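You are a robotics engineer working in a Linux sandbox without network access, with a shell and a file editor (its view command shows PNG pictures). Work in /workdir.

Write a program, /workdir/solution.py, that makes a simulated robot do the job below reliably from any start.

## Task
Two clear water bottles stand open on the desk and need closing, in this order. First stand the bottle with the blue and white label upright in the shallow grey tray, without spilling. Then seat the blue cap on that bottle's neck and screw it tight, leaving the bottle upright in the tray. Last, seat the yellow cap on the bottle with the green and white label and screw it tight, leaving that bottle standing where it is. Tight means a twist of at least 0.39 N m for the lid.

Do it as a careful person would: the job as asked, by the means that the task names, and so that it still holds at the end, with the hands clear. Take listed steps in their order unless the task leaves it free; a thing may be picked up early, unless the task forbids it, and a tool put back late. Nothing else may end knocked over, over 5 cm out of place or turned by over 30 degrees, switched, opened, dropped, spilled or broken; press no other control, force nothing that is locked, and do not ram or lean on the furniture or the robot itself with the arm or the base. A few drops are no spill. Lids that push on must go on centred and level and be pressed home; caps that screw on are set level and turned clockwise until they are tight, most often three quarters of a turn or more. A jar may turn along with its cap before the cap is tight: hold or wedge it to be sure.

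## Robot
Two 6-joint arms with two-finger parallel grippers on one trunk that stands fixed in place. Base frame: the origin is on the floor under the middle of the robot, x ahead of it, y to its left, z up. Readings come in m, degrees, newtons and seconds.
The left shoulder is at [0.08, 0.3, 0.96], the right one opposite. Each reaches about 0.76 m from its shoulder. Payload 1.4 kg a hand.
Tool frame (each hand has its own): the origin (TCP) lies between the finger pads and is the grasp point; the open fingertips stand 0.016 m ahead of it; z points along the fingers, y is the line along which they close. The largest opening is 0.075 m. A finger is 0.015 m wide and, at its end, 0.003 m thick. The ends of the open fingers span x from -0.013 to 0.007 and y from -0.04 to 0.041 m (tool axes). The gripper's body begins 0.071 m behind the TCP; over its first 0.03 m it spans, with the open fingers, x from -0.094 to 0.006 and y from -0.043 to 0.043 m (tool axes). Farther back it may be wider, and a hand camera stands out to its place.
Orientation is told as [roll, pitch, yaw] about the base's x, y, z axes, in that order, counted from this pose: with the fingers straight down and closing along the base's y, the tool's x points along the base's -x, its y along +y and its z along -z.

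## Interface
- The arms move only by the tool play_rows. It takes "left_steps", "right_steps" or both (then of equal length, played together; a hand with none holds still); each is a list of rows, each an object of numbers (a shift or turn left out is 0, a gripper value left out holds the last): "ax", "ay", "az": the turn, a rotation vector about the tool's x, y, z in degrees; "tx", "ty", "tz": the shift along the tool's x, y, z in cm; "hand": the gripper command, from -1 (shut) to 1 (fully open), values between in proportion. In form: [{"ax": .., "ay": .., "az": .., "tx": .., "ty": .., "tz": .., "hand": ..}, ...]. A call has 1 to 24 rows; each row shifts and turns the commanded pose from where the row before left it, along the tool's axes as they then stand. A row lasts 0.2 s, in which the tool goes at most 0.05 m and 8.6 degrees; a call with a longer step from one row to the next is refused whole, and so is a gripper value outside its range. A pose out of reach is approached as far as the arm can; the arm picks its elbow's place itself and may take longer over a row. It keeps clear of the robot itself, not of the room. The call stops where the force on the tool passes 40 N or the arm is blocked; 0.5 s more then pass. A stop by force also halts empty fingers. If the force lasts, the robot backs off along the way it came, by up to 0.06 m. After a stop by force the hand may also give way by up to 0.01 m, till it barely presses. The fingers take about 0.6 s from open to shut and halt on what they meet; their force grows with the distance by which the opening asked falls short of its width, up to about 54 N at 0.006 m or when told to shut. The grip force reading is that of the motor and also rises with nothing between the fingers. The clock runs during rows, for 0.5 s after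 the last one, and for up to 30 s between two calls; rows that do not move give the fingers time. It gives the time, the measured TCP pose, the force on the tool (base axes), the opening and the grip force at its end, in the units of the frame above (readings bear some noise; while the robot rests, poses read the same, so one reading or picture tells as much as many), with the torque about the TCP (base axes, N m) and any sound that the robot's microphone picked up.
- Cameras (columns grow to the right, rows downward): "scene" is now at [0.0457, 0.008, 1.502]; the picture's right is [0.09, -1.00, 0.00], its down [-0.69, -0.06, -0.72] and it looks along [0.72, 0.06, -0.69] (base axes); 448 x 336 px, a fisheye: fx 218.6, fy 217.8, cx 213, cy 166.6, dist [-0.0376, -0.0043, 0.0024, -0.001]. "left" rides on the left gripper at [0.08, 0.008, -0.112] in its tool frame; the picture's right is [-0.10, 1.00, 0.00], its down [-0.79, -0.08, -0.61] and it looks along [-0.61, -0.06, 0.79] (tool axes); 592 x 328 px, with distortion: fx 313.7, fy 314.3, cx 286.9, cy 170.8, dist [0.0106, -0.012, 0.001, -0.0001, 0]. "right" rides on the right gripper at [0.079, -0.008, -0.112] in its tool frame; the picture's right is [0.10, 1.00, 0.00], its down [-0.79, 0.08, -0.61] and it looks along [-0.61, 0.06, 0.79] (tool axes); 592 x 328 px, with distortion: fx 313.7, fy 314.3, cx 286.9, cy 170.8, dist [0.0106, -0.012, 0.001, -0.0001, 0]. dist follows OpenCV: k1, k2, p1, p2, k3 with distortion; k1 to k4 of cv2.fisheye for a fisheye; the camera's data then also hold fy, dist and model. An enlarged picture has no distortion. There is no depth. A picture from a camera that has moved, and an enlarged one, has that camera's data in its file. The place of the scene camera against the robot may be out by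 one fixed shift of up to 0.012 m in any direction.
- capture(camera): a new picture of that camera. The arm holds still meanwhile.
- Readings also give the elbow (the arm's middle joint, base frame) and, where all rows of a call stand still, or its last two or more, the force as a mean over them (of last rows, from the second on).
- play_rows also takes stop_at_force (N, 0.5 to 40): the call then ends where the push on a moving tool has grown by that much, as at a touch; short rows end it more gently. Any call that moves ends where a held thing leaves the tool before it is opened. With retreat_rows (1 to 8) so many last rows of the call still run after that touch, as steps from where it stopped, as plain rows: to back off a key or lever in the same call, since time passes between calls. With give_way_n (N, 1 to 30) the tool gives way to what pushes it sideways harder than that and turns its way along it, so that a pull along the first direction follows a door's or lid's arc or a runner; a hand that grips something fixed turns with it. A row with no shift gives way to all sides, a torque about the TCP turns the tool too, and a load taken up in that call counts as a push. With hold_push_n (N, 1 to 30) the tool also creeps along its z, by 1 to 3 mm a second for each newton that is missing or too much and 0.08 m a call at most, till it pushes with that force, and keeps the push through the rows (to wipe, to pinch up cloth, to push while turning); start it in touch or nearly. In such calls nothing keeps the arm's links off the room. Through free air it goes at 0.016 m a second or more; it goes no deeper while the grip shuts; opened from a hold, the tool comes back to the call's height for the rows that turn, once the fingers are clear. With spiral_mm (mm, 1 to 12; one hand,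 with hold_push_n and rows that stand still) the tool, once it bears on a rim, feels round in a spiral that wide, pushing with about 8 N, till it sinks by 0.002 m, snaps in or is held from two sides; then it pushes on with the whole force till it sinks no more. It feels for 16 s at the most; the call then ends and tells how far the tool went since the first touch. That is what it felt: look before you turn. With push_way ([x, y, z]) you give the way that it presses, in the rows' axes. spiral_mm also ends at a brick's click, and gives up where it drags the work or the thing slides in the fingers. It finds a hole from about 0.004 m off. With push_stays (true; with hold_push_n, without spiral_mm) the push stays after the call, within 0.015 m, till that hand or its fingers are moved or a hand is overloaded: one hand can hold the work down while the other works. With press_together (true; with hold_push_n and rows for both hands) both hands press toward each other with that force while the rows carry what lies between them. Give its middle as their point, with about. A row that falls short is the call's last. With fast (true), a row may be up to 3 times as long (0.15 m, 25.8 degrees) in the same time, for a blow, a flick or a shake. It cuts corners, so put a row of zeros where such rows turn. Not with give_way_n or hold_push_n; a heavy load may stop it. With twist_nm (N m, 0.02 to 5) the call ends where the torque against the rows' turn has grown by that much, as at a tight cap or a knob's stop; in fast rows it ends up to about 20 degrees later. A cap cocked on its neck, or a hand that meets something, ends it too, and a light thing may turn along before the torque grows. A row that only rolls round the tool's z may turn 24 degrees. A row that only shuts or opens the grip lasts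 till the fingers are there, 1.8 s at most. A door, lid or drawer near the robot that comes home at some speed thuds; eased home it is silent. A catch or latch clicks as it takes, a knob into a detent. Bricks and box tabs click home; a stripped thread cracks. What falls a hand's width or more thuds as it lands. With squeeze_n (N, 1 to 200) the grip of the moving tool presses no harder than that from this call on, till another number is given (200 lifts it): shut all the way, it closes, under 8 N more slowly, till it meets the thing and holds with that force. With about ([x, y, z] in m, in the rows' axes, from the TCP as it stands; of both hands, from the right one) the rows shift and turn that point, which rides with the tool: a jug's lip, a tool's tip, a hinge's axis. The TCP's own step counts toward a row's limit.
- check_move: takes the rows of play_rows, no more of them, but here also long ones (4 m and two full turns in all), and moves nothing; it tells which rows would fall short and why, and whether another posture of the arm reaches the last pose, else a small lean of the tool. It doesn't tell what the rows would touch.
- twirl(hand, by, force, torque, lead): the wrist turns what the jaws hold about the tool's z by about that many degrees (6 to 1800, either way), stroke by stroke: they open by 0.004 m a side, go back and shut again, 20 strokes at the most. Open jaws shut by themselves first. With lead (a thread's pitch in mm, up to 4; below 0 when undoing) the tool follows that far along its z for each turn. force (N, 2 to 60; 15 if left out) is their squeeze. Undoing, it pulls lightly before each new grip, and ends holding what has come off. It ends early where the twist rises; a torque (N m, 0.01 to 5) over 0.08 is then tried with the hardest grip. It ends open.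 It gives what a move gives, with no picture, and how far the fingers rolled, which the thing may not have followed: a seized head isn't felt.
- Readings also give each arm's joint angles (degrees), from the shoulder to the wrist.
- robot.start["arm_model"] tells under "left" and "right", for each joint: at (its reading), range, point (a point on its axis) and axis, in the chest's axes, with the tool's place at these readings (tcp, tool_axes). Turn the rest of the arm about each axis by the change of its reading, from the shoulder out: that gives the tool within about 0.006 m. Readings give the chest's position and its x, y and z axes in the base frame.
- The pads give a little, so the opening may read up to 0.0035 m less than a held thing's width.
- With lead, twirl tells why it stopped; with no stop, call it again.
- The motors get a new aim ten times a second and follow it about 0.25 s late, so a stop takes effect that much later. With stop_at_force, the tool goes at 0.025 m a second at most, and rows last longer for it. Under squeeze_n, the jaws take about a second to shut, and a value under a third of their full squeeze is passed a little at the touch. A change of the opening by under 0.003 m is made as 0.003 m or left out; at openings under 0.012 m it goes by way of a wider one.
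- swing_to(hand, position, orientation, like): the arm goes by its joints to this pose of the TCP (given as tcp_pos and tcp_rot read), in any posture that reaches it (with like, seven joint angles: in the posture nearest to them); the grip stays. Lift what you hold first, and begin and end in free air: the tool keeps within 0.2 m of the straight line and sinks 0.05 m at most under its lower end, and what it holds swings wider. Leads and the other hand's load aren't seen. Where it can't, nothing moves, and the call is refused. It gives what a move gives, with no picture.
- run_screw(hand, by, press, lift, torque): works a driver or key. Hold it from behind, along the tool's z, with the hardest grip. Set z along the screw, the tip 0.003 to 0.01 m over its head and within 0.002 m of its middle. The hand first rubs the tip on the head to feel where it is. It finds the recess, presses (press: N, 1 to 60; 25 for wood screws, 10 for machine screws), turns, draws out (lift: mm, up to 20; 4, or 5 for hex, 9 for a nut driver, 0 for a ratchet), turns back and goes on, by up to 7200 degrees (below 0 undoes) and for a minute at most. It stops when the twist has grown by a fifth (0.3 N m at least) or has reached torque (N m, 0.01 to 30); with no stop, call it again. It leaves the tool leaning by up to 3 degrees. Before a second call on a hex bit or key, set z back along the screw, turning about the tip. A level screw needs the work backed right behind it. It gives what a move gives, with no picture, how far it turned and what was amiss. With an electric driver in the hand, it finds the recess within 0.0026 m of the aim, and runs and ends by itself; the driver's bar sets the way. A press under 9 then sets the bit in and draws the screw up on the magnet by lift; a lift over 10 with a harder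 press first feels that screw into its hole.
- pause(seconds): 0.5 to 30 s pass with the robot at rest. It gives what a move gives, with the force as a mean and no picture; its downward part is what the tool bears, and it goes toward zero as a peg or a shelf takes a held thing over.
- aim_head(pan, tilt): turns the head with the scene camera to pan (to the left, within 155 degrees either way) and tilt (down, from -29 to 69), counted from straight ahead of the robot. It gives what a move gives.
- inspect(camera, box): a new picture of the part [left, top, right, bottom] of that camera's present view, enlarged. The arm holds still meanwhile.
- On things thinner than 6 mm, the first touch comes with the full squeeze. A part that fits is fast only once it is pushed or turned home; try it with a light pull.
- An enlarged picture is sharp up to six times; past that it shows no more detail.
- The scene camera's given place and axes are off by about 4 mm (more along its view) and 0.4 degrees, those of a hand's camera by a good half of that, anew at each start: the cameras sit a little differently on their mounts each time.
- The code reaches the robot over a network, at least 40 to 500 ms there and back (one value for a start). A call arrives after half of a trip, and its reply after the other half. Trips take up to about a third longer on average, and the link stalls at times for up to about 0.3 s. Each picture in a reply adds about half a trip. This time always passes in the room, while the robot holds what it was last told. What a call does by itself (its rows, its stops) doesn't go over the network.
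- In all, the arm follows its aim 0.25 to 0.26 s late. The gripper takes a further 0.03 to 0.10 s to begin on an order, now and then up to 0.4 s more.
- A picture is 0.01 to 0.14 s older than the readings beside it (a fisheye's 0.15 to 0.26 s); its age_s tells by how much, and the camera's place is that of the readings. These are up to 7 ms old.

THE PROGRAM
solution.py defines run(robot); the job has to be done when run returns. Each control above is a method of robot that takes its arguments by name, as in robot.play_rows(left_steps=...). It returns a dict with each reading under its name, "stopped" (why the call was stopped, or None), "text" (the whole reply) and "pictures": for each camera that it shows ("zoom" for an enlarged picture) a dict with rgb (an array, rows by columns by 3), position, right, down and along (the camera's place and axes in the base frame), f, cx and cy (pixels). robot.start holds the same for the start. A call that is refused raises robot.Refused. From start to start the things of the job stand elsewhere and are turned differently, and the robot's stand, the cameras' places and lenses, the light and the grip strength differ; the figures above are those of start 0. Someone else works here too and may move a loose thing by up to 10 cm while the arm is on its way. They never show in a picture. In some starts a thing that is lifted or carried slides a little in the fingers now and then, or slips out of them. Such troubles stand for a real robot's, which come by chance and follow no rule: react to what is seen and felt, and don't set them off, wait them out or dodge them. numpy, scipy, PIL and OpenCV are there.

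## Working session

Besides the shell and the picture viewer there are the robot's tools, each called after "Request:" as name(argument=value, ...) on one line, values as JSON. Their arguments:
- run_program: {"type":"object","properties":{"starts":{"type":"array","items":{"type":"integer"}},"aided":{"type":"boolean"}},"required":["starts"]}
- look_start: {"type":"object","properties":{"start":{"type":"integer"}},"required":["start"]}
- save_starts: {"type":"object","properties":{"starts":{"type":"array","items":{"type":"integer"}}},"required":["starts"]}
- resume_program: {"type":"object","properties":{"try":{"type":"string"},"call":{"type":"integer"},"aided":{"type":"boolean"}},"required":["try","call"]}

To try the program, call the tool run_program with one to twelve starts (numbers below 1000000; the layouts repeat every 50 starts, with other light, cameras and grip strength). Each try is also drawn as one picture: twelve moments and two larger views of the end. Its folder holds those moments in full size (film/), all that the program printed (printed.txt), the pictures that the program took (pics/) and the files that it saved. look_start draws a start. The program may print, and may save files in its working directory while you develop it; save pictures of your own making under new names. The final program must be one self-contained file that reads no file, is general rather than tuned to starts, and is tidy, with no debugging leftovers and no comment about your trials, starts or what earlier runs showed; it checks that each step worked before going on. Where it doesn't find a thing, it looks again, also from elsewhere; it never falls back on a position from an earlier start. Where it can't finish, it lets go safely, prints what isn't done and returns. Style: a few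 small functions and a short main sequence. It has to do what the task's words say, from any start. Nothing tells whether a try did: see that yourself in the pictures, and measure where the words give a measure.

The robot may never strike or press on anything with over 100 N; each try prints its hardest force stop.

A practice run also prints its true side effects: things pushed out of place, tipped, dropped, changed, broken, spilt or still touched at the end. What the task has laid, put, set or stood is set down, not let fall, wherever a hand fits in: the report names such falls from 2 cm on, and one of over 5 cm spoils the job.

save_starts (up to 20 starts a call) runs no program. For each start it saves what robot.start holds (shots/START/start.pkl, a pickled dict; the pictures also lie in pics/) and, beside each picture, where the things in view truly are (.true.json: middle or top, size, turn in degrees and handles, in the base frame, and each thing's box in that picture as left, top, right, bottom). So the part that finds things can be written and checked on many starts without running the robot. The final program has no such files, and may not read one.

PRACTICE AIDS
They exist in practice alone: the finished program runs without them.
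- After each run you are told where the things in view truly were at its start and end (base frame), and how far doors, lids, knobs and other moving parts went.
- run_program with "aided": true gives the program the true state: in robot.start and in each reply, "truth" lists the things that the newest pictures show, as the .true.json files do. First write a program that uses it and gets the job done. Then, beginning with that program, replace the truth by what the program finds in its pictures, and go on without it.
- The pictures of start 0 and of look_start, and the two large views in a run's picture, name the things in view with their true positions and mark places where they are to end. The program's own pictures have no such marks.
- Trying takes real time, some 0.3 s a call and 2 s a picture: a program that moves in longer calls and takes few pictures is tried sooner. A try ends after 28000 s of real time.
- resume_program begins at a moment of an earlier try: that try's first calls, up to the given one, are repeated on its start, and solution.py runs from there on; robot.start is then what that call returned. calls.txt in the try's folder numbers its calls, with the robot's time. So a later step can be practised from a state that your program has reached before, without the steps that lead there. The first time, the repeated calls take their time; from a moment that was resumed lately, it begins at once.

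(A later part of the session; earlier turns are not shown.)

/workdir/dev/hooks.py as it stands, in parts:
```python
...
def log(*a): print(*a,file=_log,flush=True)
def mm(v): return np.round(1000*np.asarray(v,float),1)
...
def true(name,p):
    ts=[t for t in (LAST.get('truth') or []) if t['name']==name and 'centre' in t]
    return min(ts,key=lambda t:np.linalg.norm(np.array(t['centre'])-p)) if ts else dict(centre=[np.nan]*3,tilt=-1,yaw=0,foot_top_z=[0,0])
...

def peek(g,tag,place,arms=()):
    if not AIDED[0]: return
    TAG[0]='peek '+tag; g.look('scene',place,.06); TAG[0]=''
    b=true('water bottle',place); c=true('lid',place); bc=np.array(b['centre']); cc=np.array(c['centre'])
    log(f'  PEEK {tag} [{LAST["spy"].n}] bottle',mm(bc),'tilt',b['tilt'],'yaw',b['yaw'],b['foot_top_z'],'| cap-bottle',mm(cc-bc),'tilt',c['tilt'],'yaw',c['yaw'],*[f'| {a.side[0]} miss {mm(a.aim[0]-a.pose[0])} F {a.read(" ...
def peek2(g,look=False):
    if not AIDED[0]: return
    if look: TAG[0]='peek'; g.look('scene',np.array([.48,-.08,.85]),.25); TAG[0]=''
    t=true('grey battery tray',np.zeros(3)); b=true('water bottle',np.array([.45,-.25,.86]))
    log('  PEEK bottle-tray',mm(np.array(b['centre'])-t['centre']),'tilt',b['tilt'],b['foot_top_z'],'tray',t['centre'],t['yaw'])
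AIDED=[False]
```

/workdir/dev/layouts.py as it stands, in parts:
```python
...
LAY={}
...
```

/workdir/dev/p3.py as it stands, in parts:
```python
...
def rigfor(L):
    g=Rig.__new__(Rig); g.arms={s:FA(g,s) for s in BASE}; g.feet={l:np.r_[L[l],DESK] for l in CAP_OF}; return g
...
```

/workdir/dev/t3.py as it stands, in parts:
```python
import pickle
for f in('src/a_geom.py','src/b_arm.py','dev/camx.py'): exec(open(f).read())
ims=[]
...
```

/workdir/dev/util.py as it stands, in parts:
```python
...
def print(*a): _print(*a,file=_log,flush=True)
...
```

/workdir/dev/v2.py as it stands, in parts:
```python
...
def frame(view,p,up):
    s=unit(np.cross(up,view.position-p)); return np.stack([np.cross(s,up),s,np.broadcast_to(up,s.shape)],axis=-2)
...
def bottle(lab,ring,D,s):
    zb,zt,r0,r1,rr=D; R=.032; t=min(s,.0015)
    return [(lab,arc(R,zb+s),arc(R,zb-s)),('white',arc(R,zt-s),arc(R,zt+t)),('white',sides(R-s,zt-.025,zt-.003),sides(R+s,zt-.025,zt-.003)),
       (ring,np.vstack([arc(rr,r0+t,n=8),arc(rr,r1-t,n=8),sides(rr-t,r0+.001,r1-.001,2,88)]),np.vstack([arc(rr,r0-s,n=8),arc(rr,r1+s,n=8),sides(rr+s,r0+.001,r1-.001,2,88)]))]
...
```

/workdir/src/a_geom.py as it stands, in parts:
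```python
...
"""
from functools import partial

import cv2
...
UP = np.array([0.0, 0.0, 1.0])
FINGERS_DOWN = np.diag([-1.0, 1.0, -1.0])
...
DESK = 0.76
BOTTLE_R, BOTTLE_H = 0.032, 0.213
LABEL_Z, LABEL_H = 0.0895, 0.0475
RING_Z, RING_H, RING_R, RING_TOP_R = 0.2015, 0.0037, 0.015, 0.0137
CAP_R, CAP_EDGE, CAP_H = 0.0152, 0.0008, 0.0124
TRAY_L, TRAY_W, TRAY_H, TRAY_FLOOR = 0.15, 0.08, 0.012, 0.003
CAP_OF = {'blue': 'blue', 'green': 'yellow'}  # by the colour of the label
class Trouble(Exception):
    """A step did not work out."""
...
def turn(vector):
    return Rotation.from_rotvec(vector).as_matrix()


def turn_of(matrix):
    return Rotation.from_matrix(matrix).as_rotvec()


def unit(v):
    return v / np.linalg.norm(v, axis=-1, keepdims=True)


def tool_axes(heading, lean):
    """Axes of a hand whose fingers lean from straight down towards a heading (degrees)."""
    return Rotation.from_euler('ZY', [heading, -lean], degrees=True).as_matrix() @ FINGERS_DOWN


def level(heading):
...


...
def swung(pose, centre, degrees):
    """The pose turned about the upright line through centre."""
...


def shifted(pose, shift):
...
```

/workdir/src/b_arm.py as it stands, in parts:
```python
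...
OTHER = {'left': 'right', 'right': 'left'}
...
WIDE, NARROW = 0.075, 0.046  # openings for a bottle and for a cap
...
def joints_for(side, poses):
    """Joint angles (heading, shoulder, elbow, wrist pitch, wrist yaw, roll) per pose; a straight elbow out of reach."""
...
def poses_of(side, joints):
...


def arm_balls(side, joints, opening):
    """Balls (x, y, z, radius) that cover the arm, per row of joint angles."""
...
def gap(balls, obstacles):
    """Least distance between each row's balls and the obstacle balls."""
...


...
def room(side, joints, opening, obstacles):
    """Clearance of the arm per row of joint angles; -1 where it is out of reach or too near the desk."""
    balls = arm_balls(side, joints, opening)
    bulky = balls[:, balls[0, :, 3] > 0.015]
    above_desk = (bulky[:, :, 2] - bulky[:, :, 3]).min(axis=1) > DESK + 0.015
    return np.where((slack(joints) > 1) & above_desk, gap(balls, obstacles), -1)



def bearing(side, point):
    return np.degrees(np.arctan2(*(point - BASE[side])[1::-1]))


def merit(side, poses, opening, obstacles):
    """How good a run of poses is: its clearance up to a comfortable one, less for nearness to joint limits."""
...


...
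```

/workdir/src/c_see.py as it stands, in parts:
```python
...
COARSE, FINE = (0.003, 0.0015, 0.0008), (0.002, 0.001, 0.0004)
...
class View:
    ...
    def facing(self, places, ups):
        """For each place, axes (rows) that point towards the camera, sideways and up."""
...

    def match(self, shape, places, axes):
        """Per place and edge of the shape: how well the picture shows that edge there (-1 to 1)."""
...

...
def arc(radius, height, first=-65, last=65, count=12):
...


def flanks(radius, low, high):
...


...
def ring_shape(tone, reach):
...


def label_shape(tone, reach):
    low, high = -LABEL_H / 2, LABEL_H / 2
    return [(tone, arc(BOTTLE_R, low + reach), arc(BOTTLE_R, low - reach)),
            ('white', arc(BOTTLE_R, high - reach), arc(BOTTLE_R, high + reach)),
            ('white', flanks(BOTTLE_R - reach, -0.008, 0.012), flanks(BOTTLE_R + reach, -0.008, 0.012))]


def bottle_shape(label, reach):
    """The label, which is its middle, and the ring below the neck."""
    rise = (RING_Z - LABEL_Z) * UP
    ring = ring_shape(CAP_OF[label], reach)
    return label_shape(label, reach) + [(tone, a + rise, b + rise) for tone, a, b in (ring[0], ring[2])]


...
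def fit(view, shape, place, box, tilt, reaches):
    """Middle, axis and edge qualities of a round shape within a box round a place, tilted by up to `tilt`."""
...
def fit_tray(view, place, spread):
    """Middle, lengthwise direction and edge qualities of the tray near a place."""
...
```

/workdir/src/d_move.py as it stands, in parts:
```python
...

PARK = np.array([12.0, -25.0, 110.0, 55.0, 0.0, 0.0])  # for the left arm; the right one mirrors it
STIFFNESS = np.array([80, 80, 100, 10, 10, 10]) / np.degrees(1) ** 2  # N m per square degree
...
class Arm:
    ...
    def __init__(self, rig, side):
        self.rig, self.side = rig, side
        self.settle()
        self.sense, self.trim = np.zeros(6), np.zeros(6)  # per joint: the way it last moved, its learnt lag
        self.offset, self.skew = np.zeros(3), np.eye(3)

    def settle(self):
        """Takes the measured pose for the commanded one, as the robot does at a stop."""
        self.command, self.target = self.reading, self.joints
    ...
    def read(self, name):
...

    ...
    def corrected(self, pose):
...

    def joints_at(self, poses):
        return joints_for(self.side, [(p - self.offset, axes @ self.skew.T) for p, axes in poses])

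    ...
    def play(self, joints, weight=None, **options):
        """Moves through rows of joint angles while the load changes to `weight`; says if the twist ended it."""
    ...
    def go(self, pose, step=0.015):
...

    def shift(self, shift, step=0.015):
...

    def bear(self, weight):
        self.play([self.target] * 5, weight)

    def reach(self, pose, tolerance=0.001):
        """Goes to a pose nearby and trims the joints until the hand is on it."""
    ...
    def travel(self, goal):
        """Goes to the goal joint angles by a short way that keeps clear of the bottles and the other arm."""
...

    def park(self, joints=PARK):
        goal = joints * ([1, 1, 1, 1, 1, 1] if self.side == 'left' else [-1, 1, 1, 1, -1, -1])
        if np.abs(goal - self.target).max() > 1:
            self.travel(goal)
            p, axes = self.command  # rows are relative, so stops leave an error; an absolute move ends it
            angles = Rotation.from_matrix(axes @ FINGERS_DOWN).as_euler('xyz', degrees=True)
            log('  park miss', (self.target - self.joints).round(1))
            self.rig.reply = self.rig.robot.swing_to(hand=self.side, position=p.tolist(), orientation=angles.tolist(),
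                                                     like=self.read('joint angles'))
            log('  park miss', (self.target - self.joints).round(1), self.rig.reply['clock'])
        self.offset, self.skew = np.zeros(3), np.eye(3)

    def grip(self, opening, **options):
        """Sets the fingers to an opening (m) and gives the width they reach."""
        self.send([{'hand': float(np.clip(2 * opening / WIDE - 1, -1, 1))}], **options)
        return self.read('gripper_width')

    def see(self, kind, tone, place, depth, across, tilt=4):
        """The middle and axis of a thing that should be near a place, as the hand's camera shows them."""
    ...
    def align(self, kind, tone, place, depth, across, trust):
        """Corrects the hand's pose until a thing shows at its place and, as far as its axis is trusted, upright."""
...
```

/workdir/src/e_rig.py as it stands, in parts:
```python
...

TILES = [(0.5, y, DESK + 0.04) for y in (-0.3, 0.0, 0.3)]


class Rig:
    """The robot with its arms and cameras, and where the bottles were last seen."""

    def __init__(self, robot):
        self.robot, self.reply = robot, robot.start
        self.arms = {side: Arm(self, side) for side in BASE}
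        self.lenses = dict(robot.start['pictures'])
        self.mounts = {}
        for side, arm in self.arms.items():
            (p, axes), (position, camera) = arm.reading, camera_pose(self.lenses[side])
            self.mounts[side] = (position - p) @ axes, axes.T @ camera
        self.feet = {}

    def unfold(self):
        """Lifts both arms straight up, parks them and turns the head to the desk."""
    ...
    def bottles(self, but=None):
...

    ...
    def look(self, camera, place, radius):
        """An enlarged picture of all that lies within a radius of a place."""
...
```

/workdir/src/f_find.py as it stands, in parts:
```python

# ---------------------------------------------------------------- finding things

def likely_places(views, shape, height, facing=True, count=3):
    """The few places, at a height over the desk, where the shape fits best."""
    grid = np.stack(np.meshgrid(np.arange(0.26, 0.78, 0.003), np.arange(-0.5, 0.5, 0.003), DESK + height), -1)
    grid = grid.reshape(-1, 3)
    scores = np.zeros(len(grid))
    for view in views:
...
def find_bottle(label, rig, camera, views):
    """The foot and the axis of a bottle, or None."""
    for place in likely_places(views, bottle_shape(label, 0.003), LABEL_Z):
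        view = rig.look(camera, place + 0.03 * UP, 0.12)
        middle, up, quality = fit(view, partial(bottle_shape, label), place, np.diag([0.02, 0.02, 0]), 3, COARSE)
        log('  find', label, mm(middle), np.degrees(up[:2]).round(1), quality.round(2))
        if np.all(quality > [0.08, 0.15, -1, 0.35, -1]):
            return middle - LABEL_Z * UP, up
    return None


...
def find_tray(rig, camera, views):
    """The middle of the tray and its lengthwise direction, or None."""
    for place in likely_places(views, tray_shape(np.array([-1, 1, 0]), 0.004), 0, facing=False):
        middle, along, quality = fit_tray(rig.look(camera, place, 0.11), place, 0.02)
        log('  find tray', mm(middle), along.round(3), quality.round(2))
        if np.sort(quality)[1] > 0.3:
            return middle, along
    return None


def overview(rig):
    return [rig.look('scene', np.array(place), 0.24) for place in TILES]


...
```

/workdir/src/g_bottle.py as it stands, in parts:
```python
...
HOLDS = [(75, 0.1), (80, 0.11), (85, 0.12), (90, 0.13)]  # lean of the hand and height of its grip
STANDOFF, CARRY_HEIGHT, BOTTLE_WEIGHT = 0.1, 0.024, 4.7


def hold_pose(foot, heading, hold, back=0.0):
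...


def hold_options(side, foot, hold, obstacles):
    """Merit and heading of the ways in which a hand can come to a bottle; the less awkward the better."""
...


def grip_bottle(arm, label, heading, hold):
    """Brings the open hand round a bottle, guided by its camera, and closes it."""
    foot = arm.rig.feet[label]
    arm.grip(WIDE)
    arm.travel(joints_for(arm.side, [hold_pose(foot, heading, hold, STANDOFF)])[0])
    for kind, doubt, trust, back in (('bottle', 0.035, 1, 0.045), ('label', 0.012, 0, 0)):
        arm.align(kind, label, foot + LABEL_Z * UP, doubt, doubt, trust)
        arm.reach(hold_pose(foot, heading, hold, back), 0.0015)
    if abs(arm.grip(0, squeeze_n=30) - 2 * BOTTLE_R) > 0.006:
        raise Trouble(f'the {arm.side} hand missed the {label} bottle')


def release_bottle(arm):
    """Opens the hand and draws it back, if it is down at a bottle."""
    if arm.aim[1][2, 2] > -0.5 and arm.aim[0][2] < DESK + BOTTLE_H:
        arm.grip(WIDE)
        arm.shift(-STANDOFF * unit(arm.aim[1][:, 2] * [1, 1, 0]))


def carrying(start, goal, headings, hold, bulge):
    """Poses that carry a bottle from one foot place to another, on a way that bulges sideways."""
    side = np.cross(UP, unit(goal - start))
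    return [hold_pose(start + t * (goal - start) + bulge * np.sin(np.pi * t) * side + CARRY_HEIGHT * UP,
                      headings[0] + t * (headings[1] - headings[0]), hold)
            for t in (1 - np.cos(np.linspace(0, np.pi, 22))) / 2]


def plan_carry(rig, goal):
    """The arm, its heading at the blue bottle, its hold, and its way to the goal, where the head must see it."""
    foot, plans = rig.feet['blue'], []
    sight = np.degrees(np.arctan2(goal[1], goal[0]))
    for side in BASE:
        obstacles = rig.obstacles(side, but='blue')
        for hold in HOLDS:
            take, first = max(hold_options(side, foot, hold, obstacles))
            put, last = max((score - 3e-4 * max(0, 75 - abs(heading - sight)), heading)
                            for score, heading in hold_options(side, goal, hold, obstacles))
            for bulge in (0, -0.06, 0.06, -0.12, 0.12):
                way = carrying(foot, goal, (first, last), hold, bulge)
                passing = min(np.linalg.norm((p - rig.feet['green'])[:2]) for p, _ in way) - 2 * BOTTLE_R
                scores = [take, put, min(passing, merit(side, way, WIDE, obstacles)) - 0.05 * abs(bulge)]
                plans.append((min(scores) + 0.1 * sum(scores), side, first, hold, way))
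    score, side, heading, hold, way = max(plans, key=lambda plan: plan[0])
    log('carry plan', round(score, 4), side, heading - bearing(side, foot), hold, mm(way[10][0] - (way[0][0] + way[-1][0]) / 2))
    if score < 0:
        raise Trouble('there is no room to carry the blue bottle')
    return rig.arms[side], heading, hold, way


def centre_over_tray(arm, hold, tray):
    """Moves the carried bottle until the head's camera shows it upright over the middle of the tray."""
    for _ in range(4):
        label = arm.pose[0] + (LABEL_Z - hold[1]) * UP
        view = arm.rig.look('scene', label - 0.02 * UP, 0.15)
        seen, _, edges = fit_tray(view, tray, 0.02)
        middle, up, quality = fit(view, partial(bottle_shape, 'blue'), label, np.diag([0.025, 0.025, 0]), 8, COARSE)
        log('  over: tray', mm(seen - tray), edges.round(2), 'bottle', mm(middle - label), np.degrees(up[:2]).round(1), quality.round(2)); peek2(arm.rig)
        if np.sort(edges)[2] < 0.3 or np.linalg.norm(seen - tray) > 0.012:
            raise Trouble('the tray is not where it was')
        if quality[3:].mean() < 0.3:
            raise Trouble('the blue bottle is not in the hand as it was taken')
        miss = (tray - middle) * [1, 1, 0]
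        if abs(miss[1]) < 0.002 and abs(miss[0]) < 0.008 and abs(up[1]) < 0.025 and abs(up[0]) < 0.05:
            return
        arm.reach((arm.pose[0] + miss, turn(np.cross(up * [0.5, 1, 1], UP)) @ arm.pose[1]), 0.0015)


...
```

```bash
cd /workdir && cp -r src src_old2 && python3 - <<'E'
p='src/a_geom.py'; s=open(p).read()
s=s.replace("from functools import partial\n","from contextlib import suppress\nfrom functools import partial\n")
open(p,'w').write(s)

p='src/b_arm.py'; s=open(p).read()
s=s.replace("gap(balls, obstacles), -1)\n\n\n\n","gap(balls, obstacles), -1)\n\n\n")
open(p,'w').write(s)

p='src/c_see.py'; s=open(p).read()
s=s.replace("""def label_shape(tone, reach):
    low, high = -LABEL_H / 2, LABEL_H / 2
    return [(tone, arc(BOTTLE_R, low + reach), arc(BOTTLE_R, low - reach)),
            ('white', arc(BOTTLE_R, high - reach), arc(BOTTLE_R, high + reach)),
            ('white', flanks(BOTTLE_R - reach, -0.008, 0.012), flanks(BOTTLE_R + reach, -0.008, 0.012))]


def bottle_shape(label, reach):
    \"\"\"The label, which is its middle, and the ring below the neck.\"\"\"
    rise = (RING_Z - LABEL_Z) * UP
    ring = ring_shape(CAP_OF[label], reach)
    return label_shape(label, reach) + [(tone, a + rise, b + rise) for tone, a, b in (ring[0], ring[2])]
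""","""def label_shape(tone, reach, side=0):
    \"\"\"The whole label, or only its left (-1) or right (1) half.\"\"\"
    low, high = -LABEL_H / 2, LABEL_H / 2
    edges = [(tone, arc(BOTTLE_R, low + reach), arc(BOTTLE_R, low - reach)),
             ('white', arc(BOTTLE_R, high - reach), arc(BOTTLE_R, high + reach)),
             ('white', flanks(BOTTLE_R - reach, -0.008, 0.012), flanks(BOTTLE_R + reach, -0.008, 0.012))]
    return [(colour, a[side * a[:, 1] >= 0], b[side * b[:, 1] >= 0]) for colour, a, b in edges]


def bottle_shape(label, reach, side=0):
    \"\"\"The label, which is its middle, and the ring below the neck.\"\"\"
    rise = (RING_Z - LABEL_Z) * UP
    ring = ring_shape(CAP_OF[label], reach)
    return label_shape(label, reach, side) + [(tone, a + rise, b + rise) for tone, a, b in (ring[0], ring[2])]
""")
open(p,'w').write(s)

p='src/d_move.py'; s=open(p).read()
a=s.index("    def park(self"); b=s.index("    def grip(self")
s=s[:a]+'''    def park(self, joints=PARK):
        """Goes to joint angles that are told for the left arm, and drops what the camera had corrected."""
        goal = joints * ([1, 1, 1, 1, 1, 1] if self.side == 'left' else [-1, 1, 1, 1, -1, -1])
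        self.offset, self.skew = np.zeros(3), np.eye(3)
        if np.abs(goal - self.target).max() > 0.01:
            self.travel(goal)
            p, axes = self.command  # rows are relative, so each stop leaves an error; an absolute move ends it
            angles = Rotation.from_matrix(axes @ FINGERS_DOWN).as_euler('xyz', degrees=True)
            with suppress(self.rig.robot.Refused):
                self.rig.reply = self.rig.robot.swing_to(hand=self.side, position=p.tolist(),
                                                         orientation=angles.tolist(), like=self.read('joint angles'))
            log('  park miss', (self.target - self.joints).round(1))

'''+s[b:]
s=s.replace("""PARK = np.array([12.0, -25.0, 110.0, 55.0, 0.0, 0.0])  # for the left arm; the right one mirrors it""","""PARK = np.array([12.0, -25.0, 110.0, 55.0, 0.0, 0.0])""")
s=s.replace("""        self.offset, self.skew = np.zeros(3), np.eye(3)

    def settle""","""        self.offset, self.skew = np.zeros(3), np.eye(3)
        self.cap_from = None  # the place from which it took the cap that it holds, and its lean there

    def settle""")
s=s.replace("self.play([self.target] * 5, weight)","self.play([self.target] * 6, weight)")
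s=s.replace("""    def joints_at(self, poses):""","""    def point(self, held):
        return self.pose[0] + self.pose[1] @ held

    def in_hand(self, point):
        return (point - self.pose[0]) @ self.pose[1]

    def joints_at(self, poses):""")
open(p,'w').write(s)

p='src/e_rig.py'; s=open(p).read()
s=s.replace("""TILES = [(0.5, y, DESK + 0.04) for y in (-0.3, 0.0, 0.3)]


""","\n")
s=s.replace("        self.feet = {}\n","        self.feet, self.capped = {}, set()\n")
s=s.replace('''"""The robot with its arms and cameras, and where the bottles were last seen."""''','''"""The robot with its arms and cameras, where the bottles were last seen, and which have a cap on."""''')
s=s.replace("desk\n\n\nclass","desk\n\nclass")
open(p,'w').write(s)

p='src/f_find.py'; s=open(p).read()
s=s.replace("np.diag([0.02, 0.02, 0]), 3, COARSE)","np.diag([0.02, 0.02, 0]), 6, COARSE)")
s=s.replace("if np.sort(quality)[1] > 0.3:","if np.all(np.sort(quality)[1:] > [0.3, 0.6, 0.6]):")
s=s.replace("""finding things

def likely""","""finding things

TILES = np.array([(0.5, y, DESK + 0.04) for y in (-0.3, 0.0, 0.3)])
LOOKOUTS = np.array([(5.0, -5.0, 95.0, 80.0, -25.0, 0.0), (-25.0, 5.0, 85.0, 80.0, 15.0, 0.0)])


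def likely""")
a=s.index("def overview")
s=s[:a]+'''def overview(rig, camera='scene'):
    return [rig.look(camera, place, 0.24) for place in TILES]


def look_from(arm, lookout, finder):
    """Looks for a thing with a hand's camera, which takes its bearings from the nearest bottle."""
    arm.park(lookout)
    for label in sorted(arm.rig.feet, key=lambda name: np.linalg.norm(arm.rig.feet[name] - arm.pose[0]))[:1]:
        with suppress(Trouble):
            arm.align('bottle', label, arm.rig.feet[label] + LABEL_Z * UP, 0.03, 0.05, 1)
    found = finder(arm.rig, arm.side, overview(arm.rig, arm.side))
    arm.park()
    return found


def search(rig, views, name, finder):
    """What the finder finds in the head's pictures or, failing that, from the hands' lookouts."""
    found = finder(rig, 'scene', views)
    for lookout in LOOKOUTS:
        for arm in rig.arms.values():
            if found is None:
                found = look_from(arm, lookout, finder)
    if found is None:
        raise Trouble(f'the {name} is not to be seen')
    return found


def survey(rig):
    """Pictures of the desk; notes where the bottles stand."""
    views = overview(rig)
    rig.feet.clear()
    for label in CAP_OF:
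        rig.feet[label], _ = search(rig, views, f'{label} bottle', partial(find_bottle, label))
    return views
'''
open(p,'w').write(s)

p='src/g_bottle.py'; s=open(p).read()
s=s.replace("squeeze_n=30","squeeze_n=45")
s=s.replace("STANDOFF, CARRY_HEIGHT, BOTTLE_WEIGHT = 0.1, 0.024, 4.7","STANDOFF, CARRY_HEIGHT, BOTTLE_WEIGHT = 0.1, 0.024, 4.7\nSTRETCH = 4  # poses, a centimetre apart, between two looks at a carried bottle")
s=s.replace("""    side = np.cross(UP, unit(goal - start))
""","""    side, stretches = np.cross(UP, unit(goal - start)), int(np.linalg.norm(goal - start) / (0.01 * STRETCH)) + 1
""").replace("for t in (1 - np.cos(np.linspace(0, np.pi, 22))) / 2]","for t in np.linspace(0, 1, stretches * STRETCH + 1)]")
s=s.replace("""        for hold in HOLDS:
            take""","""        for hold in HOLDS[:2]:
            take""").replace("mm(way[10][0] -","mm(way[len(way)//2][0] -")
a=s.index("def centre_over_tray")
s=s[:a]+'''def slide(arm, hold):
    """How far the carried bottle has slid down in the fingers, by its label's blue edge; 0.03 where that is gone."""
    drops = np.linspace(-0.008, 0.03, 77)
    places = arm.pose[0] + (LABEL_Z - hold[1] - drops)[:, None] * UP
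    view = arm.rig.look(arm.side, places[-1], 0.05)
    edge = view.match(label_shape('blue', 0.001)[:1], places, view.facing(places, UP))[:, 0]
    log('  slide', mm(drops[np.argmax(edge)]), edge.max().round(2), 'miss', mm(arm.aim[0] - arm.pose[0]), arm.read('gripper_width'))
    return drops[np.argmax(edge)] if edge.max() > 0.2 else drops[-1]


def set_down(arm, height):
    """Lowers the bottle until the hand is at this height over the desk, hands its weight over and lets go."""
    arm.shift((DESK + height - 0.002 - arm.aim[0][2]) * UP, 0.003)
    arm.bear(-0.5)
    arm.grip(WIDE)
    arm.bear(0)


def off_tray(tray, place):
    """How far a place lies outside the tray's edge."""
    middle, along = tray
    return max(abs((place - middle) @ along) - TRAY_L / 2, abs((place - middle) @ np.cross(UP, along)) - TRAY_W / 2)


def carry(arm, hold, way, tray):
    """Carries the bottle in short stretches and gives how far it has slid; if far, it is set down off the tray."""
    off = np.array([off_tray(tray, p) for p, _ in way])
    clear = np.flatnonzero(off >= min(off.max(), BOTTLE_R + 0.015))
    for at in range(0, len(way), STRETCH):
        drop = slide(arm, hold)
        if drop > 0.012:
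            nearest = clear[np.argmin(abs(clear - (at - STRETCH / 2)))]
            arm.go(shifted(way[nearest], (at not in clear) * drop * UP), 0.008)
            set_down(arm, hold[1] + drop)
            raise Trouble('the blue bottle slid in the fingers')
        arm.play(arm.joints_at([shifted(pose, drop * UP) for pose in way[at:at + STRETCH + 1]]))
    return drop


def centre_over_tray(arm, height, tray):
    """Moves the bottle, held at this height, until the head sees it upright over the tray; says if it does."""
    for _ in range(4):
        label = arm.pose[0] + (LABEL_Z - height) * UP
        view = arm.rig.look('scene', label - 0.02 * UP, 0.15)
        seen, _, edges = fit_tray(view, tray[0], 0.02)
        half = partial(bottle_shape, 'blue', side=view.facing(label[None], UP)[0, 1] @ arm.pose[1][:, 2])
        middle, up, quality = fit(view, half, label, view.box(label, 0.002, 0.025), 7, COARSE)
        log('  over: tray', mm(seen - tray[0]), edges.round(2), 'bottle', mm(middle - label), np.degrees(up[:2]).round(1), quality.round(2)); peek2(arm.rig)
        if np.sort(edges)[2] < 0.5 or np.any(quality < [0.04, 0.08, -1, 0.4, -1]):
            return False
        miss = (seen - middle + LABEL_Z * up) * [1, 1, 0]
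        if abs(miss @ np.cross(UP, tray[1])) < 0.003 and abs(miss @ tray[1]) < 0.015 and up[2] > 0.998:
            return True
        righting = turn(0.6 * np.cross(up, UP))
        arm.reach((arm.pose[0] + miss + height * (righting @ up - up), righting @ arm.pose[1]), 0.002)
    return False


def stands_in(tray, foot, up):
    return off_tray(tray, foot) < 0.006 - BOTTLE_R and up[2] > 0.997


def stand_in_tray(rig):
    """Stands the blue bottle in the tray, unless the head sees that it does so already."""
    views = survey(rig)
    tray = search(rig, views, 'tray', find_tray)
    log('  placed', mm(rig.feet['blue'] - tray[0])); peek2(rig)
    if off_tray(tray, rig.feet['blue']) < 0.006 - BOTTLE_R:
        return True
    arm, heading, hold, way = plan_carry(rig, tray[0])
    grip_bottle(arm, 'blue', heading, hold)
    arm.bear(BOTTLE_WEIGHT)
    arm.go(way[0], 0.003); peek2(rig, True)
    drop = carry(arm, hold, way, tray)
    if not centre_over_tray(arm, hold[1] + drop, tray):
        set_down(arm, hold[1] + carry(arm, hold, way[::-1], tray))
        raise Trouble('the blue bottle and the tray are not where they should be')
    set_down(arm, hold[1] + drop + TRAY_FLOOR); peek2(rig, True)
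    rig.feet['blue'] = tray[0]
    return False
'''
s=s.replace('''def stands_in(tray, foot, up):
    return off_tray(tray, foot) < 0.006 - BOTTLE_R and up[2] > 0.997


''','')
open(p,'w').write(s)
E
cat > src/h_cap.py <<'E'


# ---------------------------------------------------------------- handling a cap

LEAN = 35  # of the hand that screws
ABOVE = 0.06


def cap_pose(centre, heading, lean, back=0.0):
    """The pose with the fingertips on the desk round a cap, drawn back along the fingers."""
    axes = tool_axes(heading, lean)
    return centre + 0.011 * (UP - np.sin(np.radians(lean)) * level(heading)) - back * axes[:, 2], axes


def plan_pick(arm, centre, leans):
    """Merit, heading and lean of the roomiest way to take a cap."""
    obstacles, ahead = arm.rig.obstacles(arm.side), bearing(arm.side, centre)
    return max((merit(arm.side, [cap_pose(centre, ahead + off, lean, back) for back in (0, ABOVE / 2, ABOVE)],
                      NARROW, obstacles) - 1e-4 * abs(off), ahead + off, lean)
               for lean in leans for off in range(-120, 121, 5))


def holds_cap(arm):
    return abs(arm.read('gripper_width') - 2 * CAP_R) < 0.003


def check_cap_held(arm, tone):
    if not holds_cap(arm):
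        raise Trouble(f'the {tone} cap is not in the {arm.side} hand')


def grip_cap(arm, tone, centre, heading, lean):
    """Closes the fingers on a cap, guided by the hand's camera; gives its middle in the tool frame."""
    grasp = cap_pose(centre, heading, lean)
    arm.grip(NARROW)
    arm.travel(arm.joints_at([cap_pose(centre, heading, lean, ABOVE)])[0])
    arm.align('cap', tone, centre, 0.035, 0.035, 0.7)
    arm.reach(cap_pose(centre, heading, lean, 0.025), 0.002)
    arm.align('cap', tone, centre, 0.01, 0.01, 0.7)
    arm.reach(shifted(grasp, 0.007 * UP))
    arm.go(shifted(grasp, -0.003 * UP), 0.003)
    log('  touch', mm(arm.aim[0] - arm.pose[0]))
    held = arm.in_hand(arm.see('cap', tone, centre, 0.008, 0.008)[0])
    if np.linalg.norm(held - (centre - grasp[0]) @ grasp[1]) > 0.009:
        raise Trouble(f'the {arm.side} hand missed the {tone} cap')
    arm.grip(0, squeeze_n=200)
    check_cap_held(arm, tone)
    return held


def take_cap(arm, tone, centre, plan):
    """Picks a cap off the desk; gives its middle in the tool frame."""
    score, heading, lean = plan
    log('pick plan', arm.side, round(score, 4), round(heading - bearing(arm.side, centre)), lean)
    if score < 0:
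        raise Trouble(f'there is no room to take the {tone} cap')
    held = grip_cap(arm, tone, centre, heading, lean)
    arm.cap_from = centre, lean
    arm.go(cap_pose(centre, heading, lean, ABOVE), 0.008)
    check_cap_held(arm, tone)
    return held


def put_cap(arm, centre, lean):
    """Lays the cap that was taken with this lean down on the desk."""
    _, heading, _ = plan_pick(arm, centre, [lean])
    above = cap_pose(centre, heading, lean, ABOVE)
    arm.travel(arm.joints_at([above])[0])
    arm.reach(cap_pose(centre, heading, lean, 0.02), 0.002)
    arm.go(shifted(cap_pose(centre, heading, lean), -0.008 * UP), 0.003)
    log('  put', mm(arm.aim[0] - arm.pose[0]))
    arm.grip(NARROW + 0.01)
    arm.cap_from = None
    arm.go(above)


def free_spots(rig):
    """Places for a cap on the strip of desk between the two bottles."""
    first, second = rig.feet.values()
    spots = [first + t * (second - first) + [ahead, 0, CAP_H / 2] for t in np.linspace(0.2, 0.8, 7) for ahead in (0, 0.05)]
    return [spot for spot in spots if min(np.linalg.norm(spot - first), np.linalg.norm(spot - second)) > 0.09]


def fetch_cap(driver, tone, views):
    """Takes a cap with the lean for screwing; where there is no room for that, it is first moved into the open."""
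    rig = driver.rig
    centre = search(rig, views, f'{tone} cap', partial(find_cap, tone))
    direct = plan_pick(driver, centre, [LEAN])
    if direct[0] < 0.012:
        plan, side = max((plan_pick(arm, centre, range(-30, 61, 10)), arm.side) for arm in rig.arms.values())
        if plan[0] > direct[0] + 0.005:
            arm, lean = rig.arms[side], plan[2]
            spot = max(free_spots(rig), default=centre,
                       key=lambda spot: plan_pick(arm, spot, [lean])[0] + plan_pick(driver, spot, [LEAN])[0])
            take_cap(arm, tone, centre, plan)
            put_cap(arm, spot, lean)
            arm.park()
            return take_cap(driver, tone, spot, plan_pick(driver, spot, [LEAN]))
    return take_cap(driver, tone, centre, direct)
E
cat > src/i_close.py <<'E'


# ---------------------------------------------------------------- closing a bottle

STROKE, TWIST = 50, 0.6  # degrees, N m
ON_RIM, SEATED = 0.019, 0.012  # height of the cap's middle over the ring's
USUAL_HOLD = np.array([0.001, 0.0, 0.013])


def over_neck(ring, held, heading, rise):
    axes = tool_axes(heading, LEAN)
    return ring + rise * UP - axes @ held, axes


def plan_closing(driver, label):
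    """The heading at which the driving hand begins its strokes, and the other hand's heading and hold."""
    rig, holder = driver.rig, OTHER[driver.side]
    foot, plans = rig.feet[label], []
    holds = sorted(((score, heading, hold) for hold in HOLDS
                    for score, heading in hold_options(holder, foot, hold, rig.obstacles(holder, but=label))))
    for score, heading, hold in holds[-30:]:
        holding = arm_balls(holder, joints_for(holder, [hold_pose(foot, heading, hold)]), WIDE)[0]
        for off in range(-50, 51, 10):
            start = bearing(driver.side, foot) + off + STROKE / 2
            poses = [over_neck(foot + RING_Z * UP, USUAL_HOLD, start - part * STROKE, rise)
                     for part in (0, 0.5, 1) for rise in (0, 0.05)]
            turning = merit(driver.side, poses, NARROW, np.vstack(rig.bottles(label) + [holding])) - 1e-4 * abs(off)
            plans.append((min(score, turning) + 0.2 * (score + turning), start, heading, hold))
    log('close plan', round(max(plans)[0], 4), round(max(plans)[1] - bearing(driver.side, foot) - STROKE / 2), round(max(plans)[2] - bearing(holder, foot)), max(plans)[3])
    if max(plans)[0] < -0.005:
        raise Trouble(f'there is no room to close the {label} bottle')
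    return max(plans)[1:]


def cap_in_hand(arm, tone, held):
    """The middle of the held cap in the tool frame, as the camera shows it now."""
    check_cap_held(arm, tone)
    return arm.in_hand(arm.see('cap', tone, arm.point(held), 0, 0.01, 10)[0])


def line_up(arm, tone, ring, held, heading):
    """Brings the cap over the neck, guided by the hand's camera."""
    aside = shifted(over_neck(ring, held, heading, 0.05), 0.05 * level(heading + 90) - 0.03 * level(heading))
    arm.travel(arm.joints_at([aside])[0])
    for doubt, rise in ((0.035, 0.04), (0.012, 0.028)):
        check_cap_held(arm, tone)
        arm.align('ring', tone, ring, doubt, doubt, 0.2)
        arm.reach(over_neck(ring, held, heading, rise), 0.002)


def ring_from_cap(arm, tone, held):
    """The way from the held cap to the ring just under it: downwards and sideways, which the camera tells well."""
    place = arm.point(held)
    view = arm.rig.look(arm.side, place - 0.008 * UP, 0.034)
    cap, up, quality = fit(view, partial(cap_shape, tone), place, view.box(place, 0, 0.005), 10, FINE)
    box = view.facing(cap[None], UP)[0] * [[0], [0.007], [0.009]]
    ring, _, edges = fit(view, partial(ring_shape, tone), cap - 0.016 * UP, box, 3, FINE)
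    log(f'  gap [{LAST["spy"].n}]', mm(ring - cap), 'cap', mm(cap - place), np.degrees(up[:2]).round(1), quality.round(2), edges.round(2), 'miss', mm(arm.aim[0] - arm.pose[0]))
    if min(quality.mean(), edges.mean()) < 0.2:
        raise Trouble(f'the {tone} cap is not over the neck')
    return ring - cap


def seat(arm, tone, ring, held, heading):
    """Lowers the cap onto the neck; where it lands on the rim, it is slid along the line of sight until it drops."""
    for first in (-0.001, -0.008, -0.004):
        held = cap_in_hand(arm, tone, held)
        arm.align('ring', tone, ring, 0.008, 0.008, 0.2)
        aim = ring + first * level(heading)
        arm.reach(over_neck(aim, held, heading, ON_RIM + 0.004)); peek(arm.rig, 'lined', ring, [arm], heading)
        for _ in range(7):
            arm.go(over_neck(aim, held, heading, SEATED - 0.001), 0.002)
            way = ring_from_cap(arm, tone, held); peek(arm.rig, 'sweep', ring, [], heading)
            if -way[2] < SEATED + 0.002:
                return held
            off = arm.point(held) + way - aim
            aim = aim + off + (0.002 - off @ level(heading)) * level(heading)
        arm.reach(over_neck(ring, held, heading, 0.028), 0.002)
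    raise Trouble(f'the {tone} cap does not go onto the neck')


def stroke(arm, centre, home):
    """Turns the cap clockwise about its middle, which ends over `home`; gives the angle and whether it came tight."""
    pose, before = arm.aim, arm.pose[1]
    drift = (home - centre) * [1, 1, 0] - 0.002 * UP
    way = [shifted(swung(pose, centre, -t * STROKE), t * drift) for t in np.linspace(0, 1, 14)[1:]]
    tight = arm.play(arm.joints_at(way), twist_nm=TWIST)
    return -np.degrees(turn_of(arm.pose[1] @ before.T)[2]), tight


def regrip(arm, tone, centre, heading, angle):
    """Lets go of the cap, swings back by an angle and takes it again; gives its middle."""
    arm.grip(NARROW + 0.006)
    grasp = cap_pose(centre - 0.003 * UP, heading, LEAN)
    arm.play(arm.joints_at([swung(grasp, centre, -t * angle) for t in np.linspace(1, 0, 8)]))
    centre, _ = arm.see('cap', tone, centre, 0.012, 0.01)
    arm.reach(cap_pose(centre - 0.003 * UP, heading, LEAN), 0.0015)
    arm.grip(0)
    check_cap_held(arm, tone)
    return centre


def screw_tight(arm, tone, held, heading):
    """Turns the seated cap stroke by stroke until the twist stops two strokes running."""
    arm.go(shifted(arm.pose, -0.004 * UP), 0.002); peek(arm.rig, 'seated', arm.pose[0], arm.rig.arms.values(), heading)
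    centre = home = arm.point(held)
    was_tight = False
    for _ in range(14):
        angle, tight = stroke(arm, centre, home)
        log('  stroke', round(angle), tight, arm.read('gripper_width')); peek(arm.rig, 'turned', home, arm.rig.arms.values(), heading)
        if tight and was_tight and holds_cap(arm):
            return ring_from_cap(arm, tone, arm.in_hand(centre))
        was_tight = tight
        centre = regrip(arm, tone, centre, heading, angle)
    raise Trouble(f'the {tone} cap does not come tight')


def close_bottle(label, rig):
    """Seats a bottle's cap, unless it sits there already, and screws it tight while the other hand holds the bottle."""
    tone, views = CAP_OF[label], survey(rig)
    leftmost = max(rig.feet, key=lambda name: rig.feet[name][1])
    driver = rig.arms['left' if label == leftmost else 'right']
    ring = rig.feet[label] + (RING_Z + (TRAY_FLOOR if label == 'blue' else 0)) * UP
    held = None if label in rig.capped else fetch_cap(driver, tone, views)
    start, heading, hold = plan_closing(driver, label)
    grip_bottle(rig.arms[OTHER[driver.side]], label, heading, hold)
    if held is None:
        rig.capped.remove(label)
        held = grip_cap(driver, tone, ring + SEATED * UP, start, LEAN)
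    else:
        line_up(driver, tone, ring, held, start)
        held = seat(driver, tone, ring, held, start)
    rig.capped.add(label)
    driver.cap_from = None
    screw_tight(driver, tone, held, start)
    return True
E
cat > src/j_main.py <<'E'


# ---------------------------------------------------------------- the job

def clear_hand(arm):
    """Lays down or lets go of what the hand holds, and parks the arm."""
    if arm.cap_from is not None and holds_cap(arm):
        put_cap(arm, *arm.cap_from)
    elif at_bottle(arm):
        release_bottle(arm)
    elif np.abs(arm.target[1:4] - PARK[1:4]).max() > 1:
        arm.grip(NARROW + 0.006)
        arm.shift(-0.04 * arm.aim[1][:, 2])
    arm.cap_from = None
    arm.park()


def attempt(rig, step, tries=5):
    """Does a step until it reports success, with the hands cleared after each go."""
    for _ in range(tries):
        done = False
        try:
            done = step(rig)
        except (Trouble, rig.robot.Refused) as trouble:
            print('trying again:', trouble); log('TROUBLE', trouble)
        for arm in sorted(rig.arms.values(), key=at_bottle):
            clear_hand(arm)
        if done:
            return True
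    return False


def run(robot):
    steps = [('stand the blue bottle in the tray', stand_in_tray),
             ('close the blue bottle', partial(close_bottle, 'blue')),
             ('close the green bottle', partial(close_bottle, 'green'))]
    rig = Rig(robot)
    rig.unfold()
    while steps and attempt(rig, steps[0][1]):
        steps.pop(0)
    print('not done: ' + '; '.join(name for name, _ in steps) if steps else 'all done'); peek(rig, 'end', rig.feet['green'] + RING_Z * UP)
E
python3 - <<'E'
p='/workdir/src/g_bottle.py'; s=open(p).read()
a=s.index("def release_bottle"); b=s.index("def carrying")
s=s[:a]+'''def at_bottle(arm):
    """Whether the hand is down in the posture for holding a bottle."""
    return arm.aim[1][2, 2] > -0.4 and arm.aim[0][2] < DESK + BOTTLE_H


def release_bottle(arm):
    arm.grip(WIDE)
    arm.play([arm.target], 0.0)
    arm.shift(-STANDOFF * unit(arm.aim[1][:, 2] * [1, 1, 0]))


'''+s[b:]
open(p,'w').write(s)
p='/workdir/dev/hooks.py'; s=open(p).read()
a=s.index("def peek(g"); b=s.index("def peek2")
s=s[:a]+'''def peek(g,tag,place,arms=(),heading=0):
    if not AIDED[0]: return
    if tag!='sweep' or not LAST.get('truth') or np.isnan(true('lid',place)['centre'][0]): TAG[0]='peek '+tag; g.look('scene',place,.06); TAG[0]=''
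    b=true('water bottle',place); c=true('lid',place); bc=np.array(b['centre']); cc=np.array(c['centre']); d=cc-bc
    log(f'  PEEK {tag} [{LAST["spy"].n}] bottle',mm(bc),'tilt',b['tilt'],'yaw',b['yaw'],'| cap along/left/rise',mm([d@level(heading),d@level(heading+90),d[2]-.095]),'tilt',c['tilt'],'rel',(c['yaw']-b['yaw'])%360,*[f'| {a.side[0]} miss {mm(a.aim[0]-a.pose[0])}' for a in arms])
'''+s[b:]
s=s.replace("""b['foot_top_z'],'tray',t['centre'],t['yaw'])""","""b['foot_top_z'])""")
open(p,'w').write(s)
E
echo 'run=wrap(run)' > dev/s11.py; ./mk.sh dev/s11.py
cat > lg.sh <<'E'
#!/bin/bash
# usage: lg.sh run start [extra grep -v pattern]
grep -v "^    reach\|park miss${3:+\\|$3}" /workdir/runs/$1_start$2/log.txt | sed 's/ off \[.*//; s/; the commanded pose is now the measured one//; s/  */ /g; s/\[ /[/g' | cut -c1-175
E
chmod +x lg.sh
cat > dev/p5.py <<'E'
__name__='x'
exec(open('/workdir/dev/p3.py').read())
for J in LOOKOUTS:
    p,ax=poses_of('left',J)[0]; print(p,p+ax@[.08,0,-.112],ax@[-.61,0,.79],ax@[0,1,0])
for s,L in LAY.items():
    print(f'\n{s:2d}',end=''); t0=time.time()
    for label,side,cap in (('blue','right','bcap'),('green','left','ycap')):
        g=rigfor(L); g.feet['blue']=np.r_[L['tray'],DESK]; a=g.arms[side]; c=np.r_[L[cap],DESK+.006]
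        m,h,l=plan_pick(a,c,[LEAN]); print('  pick',round(m,3),end='')
        if m<.012:
            plan,sd=max((plan_pick(x,c,range(-30,61,10)),x.side) for x in g.arms.values()); x=g.arms[sd]
            c=max(free_spots(g),key=lambda spot: plan_pick(x,spot,[plan[2]])[0]+plan_pick(a,spot,[LEAN])[0])
            m,h,l=plan_pick(a,c,[LEAN]); print(' FETCH',sd,np.round(plan,3),'spot',c[:2].round(2),round(plan_pick(x,c,[plan[2]])[0],3),round(m,3),end='')
        a.joints=joints_for(side,[cap_pose(c,h,l,.06)])[0]
        try: plan_closing(a,label)
        except Trouble as e: print(' NO ROOM',end='')
E
python3 dev/p5.py
```

```text
[0.304  0.2505 1.0539] [0.2039 0.2893 1.14  ] [ 0.7514 -0.2694 -0.5992] [-0.0059  0.9093 -0.4162]
[0.338  0.2181 1.0441] [0.2373 0.233  1.1367] [ 0.751  -0.1246 -0.6456] [0.3675 0.8944 0.2549]

 0  pick 0.025    close plan 0.0428 0 -10 (90, 0.13)  pick -0.004 FETCH left [-0.001 47.999 40.   ] spot [0.53 0.01] 0.04 0.04    close plan 0.0051 -30 -25 (85, 0.12)
 1  pick 0.03    close plan 0.0398 0 10 (85, 0.12)  pick 0.04    close plan 0.0383 -10 -30 (85, 0.12)
 2  pick 0.025    close plan 0.043 0 -10 (90, 0.13)  pick 0.04    close plan 0.0271 0 5 (85, 0.12)
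 3  pick 0.025    close plan 0.0404 0 0 (85, 0.12)  pick 0.034    close plan 0.0172 -30 -30 (90, 0.13)
 4  pick 0.026    close plan 0.0401 0 -15 (85, 0.12)  pick -0.015 FETCH left [   0.012 -112.203  -30.   ] spot [0.49 0.06] 0.03 0.04    close plan -0.0453 -20 -10 (90, 0.13) NO ROOM
 5  pick 0.03    close plan 0.0398 0 10 (85, 0.12)  pick 0.04    close plan 0.0373 -20 -30 (85, 0.12)
 6  pick 0.027    close plan 0.0402 0 -10 (85, 0.12)  pick 0.019    close plan 0.038 -10 -30 (85, 0.12)
 7  pick 0.032    close plan 0.033 0 0 (80, 0.11)  pick -0.018 FETCH left [  0.015 -97.437 -30.   ] spot [0.44 0.06] 0.031 0.04    close plan -0.0066 -30 -25 (85, 0.12) NO ROOM
 8  pick 0.032    close plan 0.033 0 0 (80, 0.11)  pick -0.004 FETCH left [ 0.019 52.563  0.   ] spot [0.43 0.08] 0.04 0.04    close plan -0.0157 -40 -40 (85, 0.12) NO ROOM
 9  pick 0.031    close plan 0.0387 10 25 (85, 0.12)  pick 0.04    close plan 0.035 -20 -30 (85, 0.12)
10  pick 0.032    close plan 0.0386 10 25 (85, 0.12)  pick 0.04    close plan 0.0374 -30 -45 (90, 0.13)
11  pick 0.032    close plan 0.0386 10 25 (85, 0.12)  pick 0.04    close plan 0.0381 -30 -45 (90, 0.13)
12  pick 0.03    close plan 0.0401 0 -15 (85, 0.12)  pick 0.026    close plan 0.0401 0 15 (85, 0.12)
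13  pick 0.027    close plan 0.0402 0 -10 (85, 0.12)  pick 0.021    close plan 0.0398 0 -15 (85, 0.12)
14  pick 0.032    close plan 0.0386 10 25 (85, 0.12)  pick 0.04    close plan 0.0386 -10 -25 (85, 0.12)
15  pick 0.026    close plan 0.0401 0 -15 (85, 0.12)  pick 0.037    close plan 0.0433 0 15 (90, 0.13)
16  pick 0.031    close plan 0.033 0 5 (80, 0.11)  pick -0.024 FETCH left [  0.013  45.538 -10.   ] spot [0.39 0.09] 0.038 0.04    close plan -0.0252 -50 -50 (75, 0.1) NO ROOM
17  pick 0.03    close plan 0.0401 0 -15 (85, 0.12)  pick 0.013    close plan 0.0411 -10 -15 (90, 0.13)
18  pick 0.03    close plan 0.0399 0 -10 (85, 0.12)  pick 0.037    close plan 0.0397 0 20 (85, 0.12)
19  pick 0.03    close plan 0.0401 0 -15 (85, 0.12)  pick 0.016    close plan 0.0412 -10 -15 (90, 0.13)
20  pick 0.025    close plan 0.0427 0 5 (90, 0.13)  pick 0.04    close plan 0.0264 0 5 (80, 0.11)
21  pick 0.025    close plan 0.0404 0 0 (85, 0.12)  pick 0.037    close plan 0.0402 0 -10 (85, 0.12)
22  pick 0.025    close plan 0.0423 0 -15 (90, 0.13)  pick 0.038    close plan 0.0401 0 15 (85, 0.12)
23  pick 0.032    close plan 0.0386 10 30 (85, 0.12)  pick 0.037    close plan 0.0368 0 0 (85, 0.12)
24  pick 0.03    close plan 0.0401 0 -15 (85, 0.12)  pick 0.03    close plan 0.0402 0 10 (85, 0.12)
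25  pick 0.03    close plan 0.0401 0 -15 (85, 0.12)  pick 0.04    close plan 0.0383 0 0 (85, 0.12)
26  pick 0.032    close plan 0.0386 10 25 (85, 0.12)  pick 0.035    close plan 0.0412 -10 -20 (90, 0.13)
27  pick 0.03    close plan 0.0399 0 -10 (85, 0.12)  pick 0.04    close plan 0.037 -10 -15 (85, 0.12)
28  pick 0.026    close plan 0.0358 20 20 (85, 0.12)  pick 0.04    close plan 0.0374 -20 -25 (85, 0.12)
29  pick 0.031    close plan 0.0398 0 -25 (85, 0.12)  pick 0.034    close plan 0.0392 0 -10 (85, 0.12)
```

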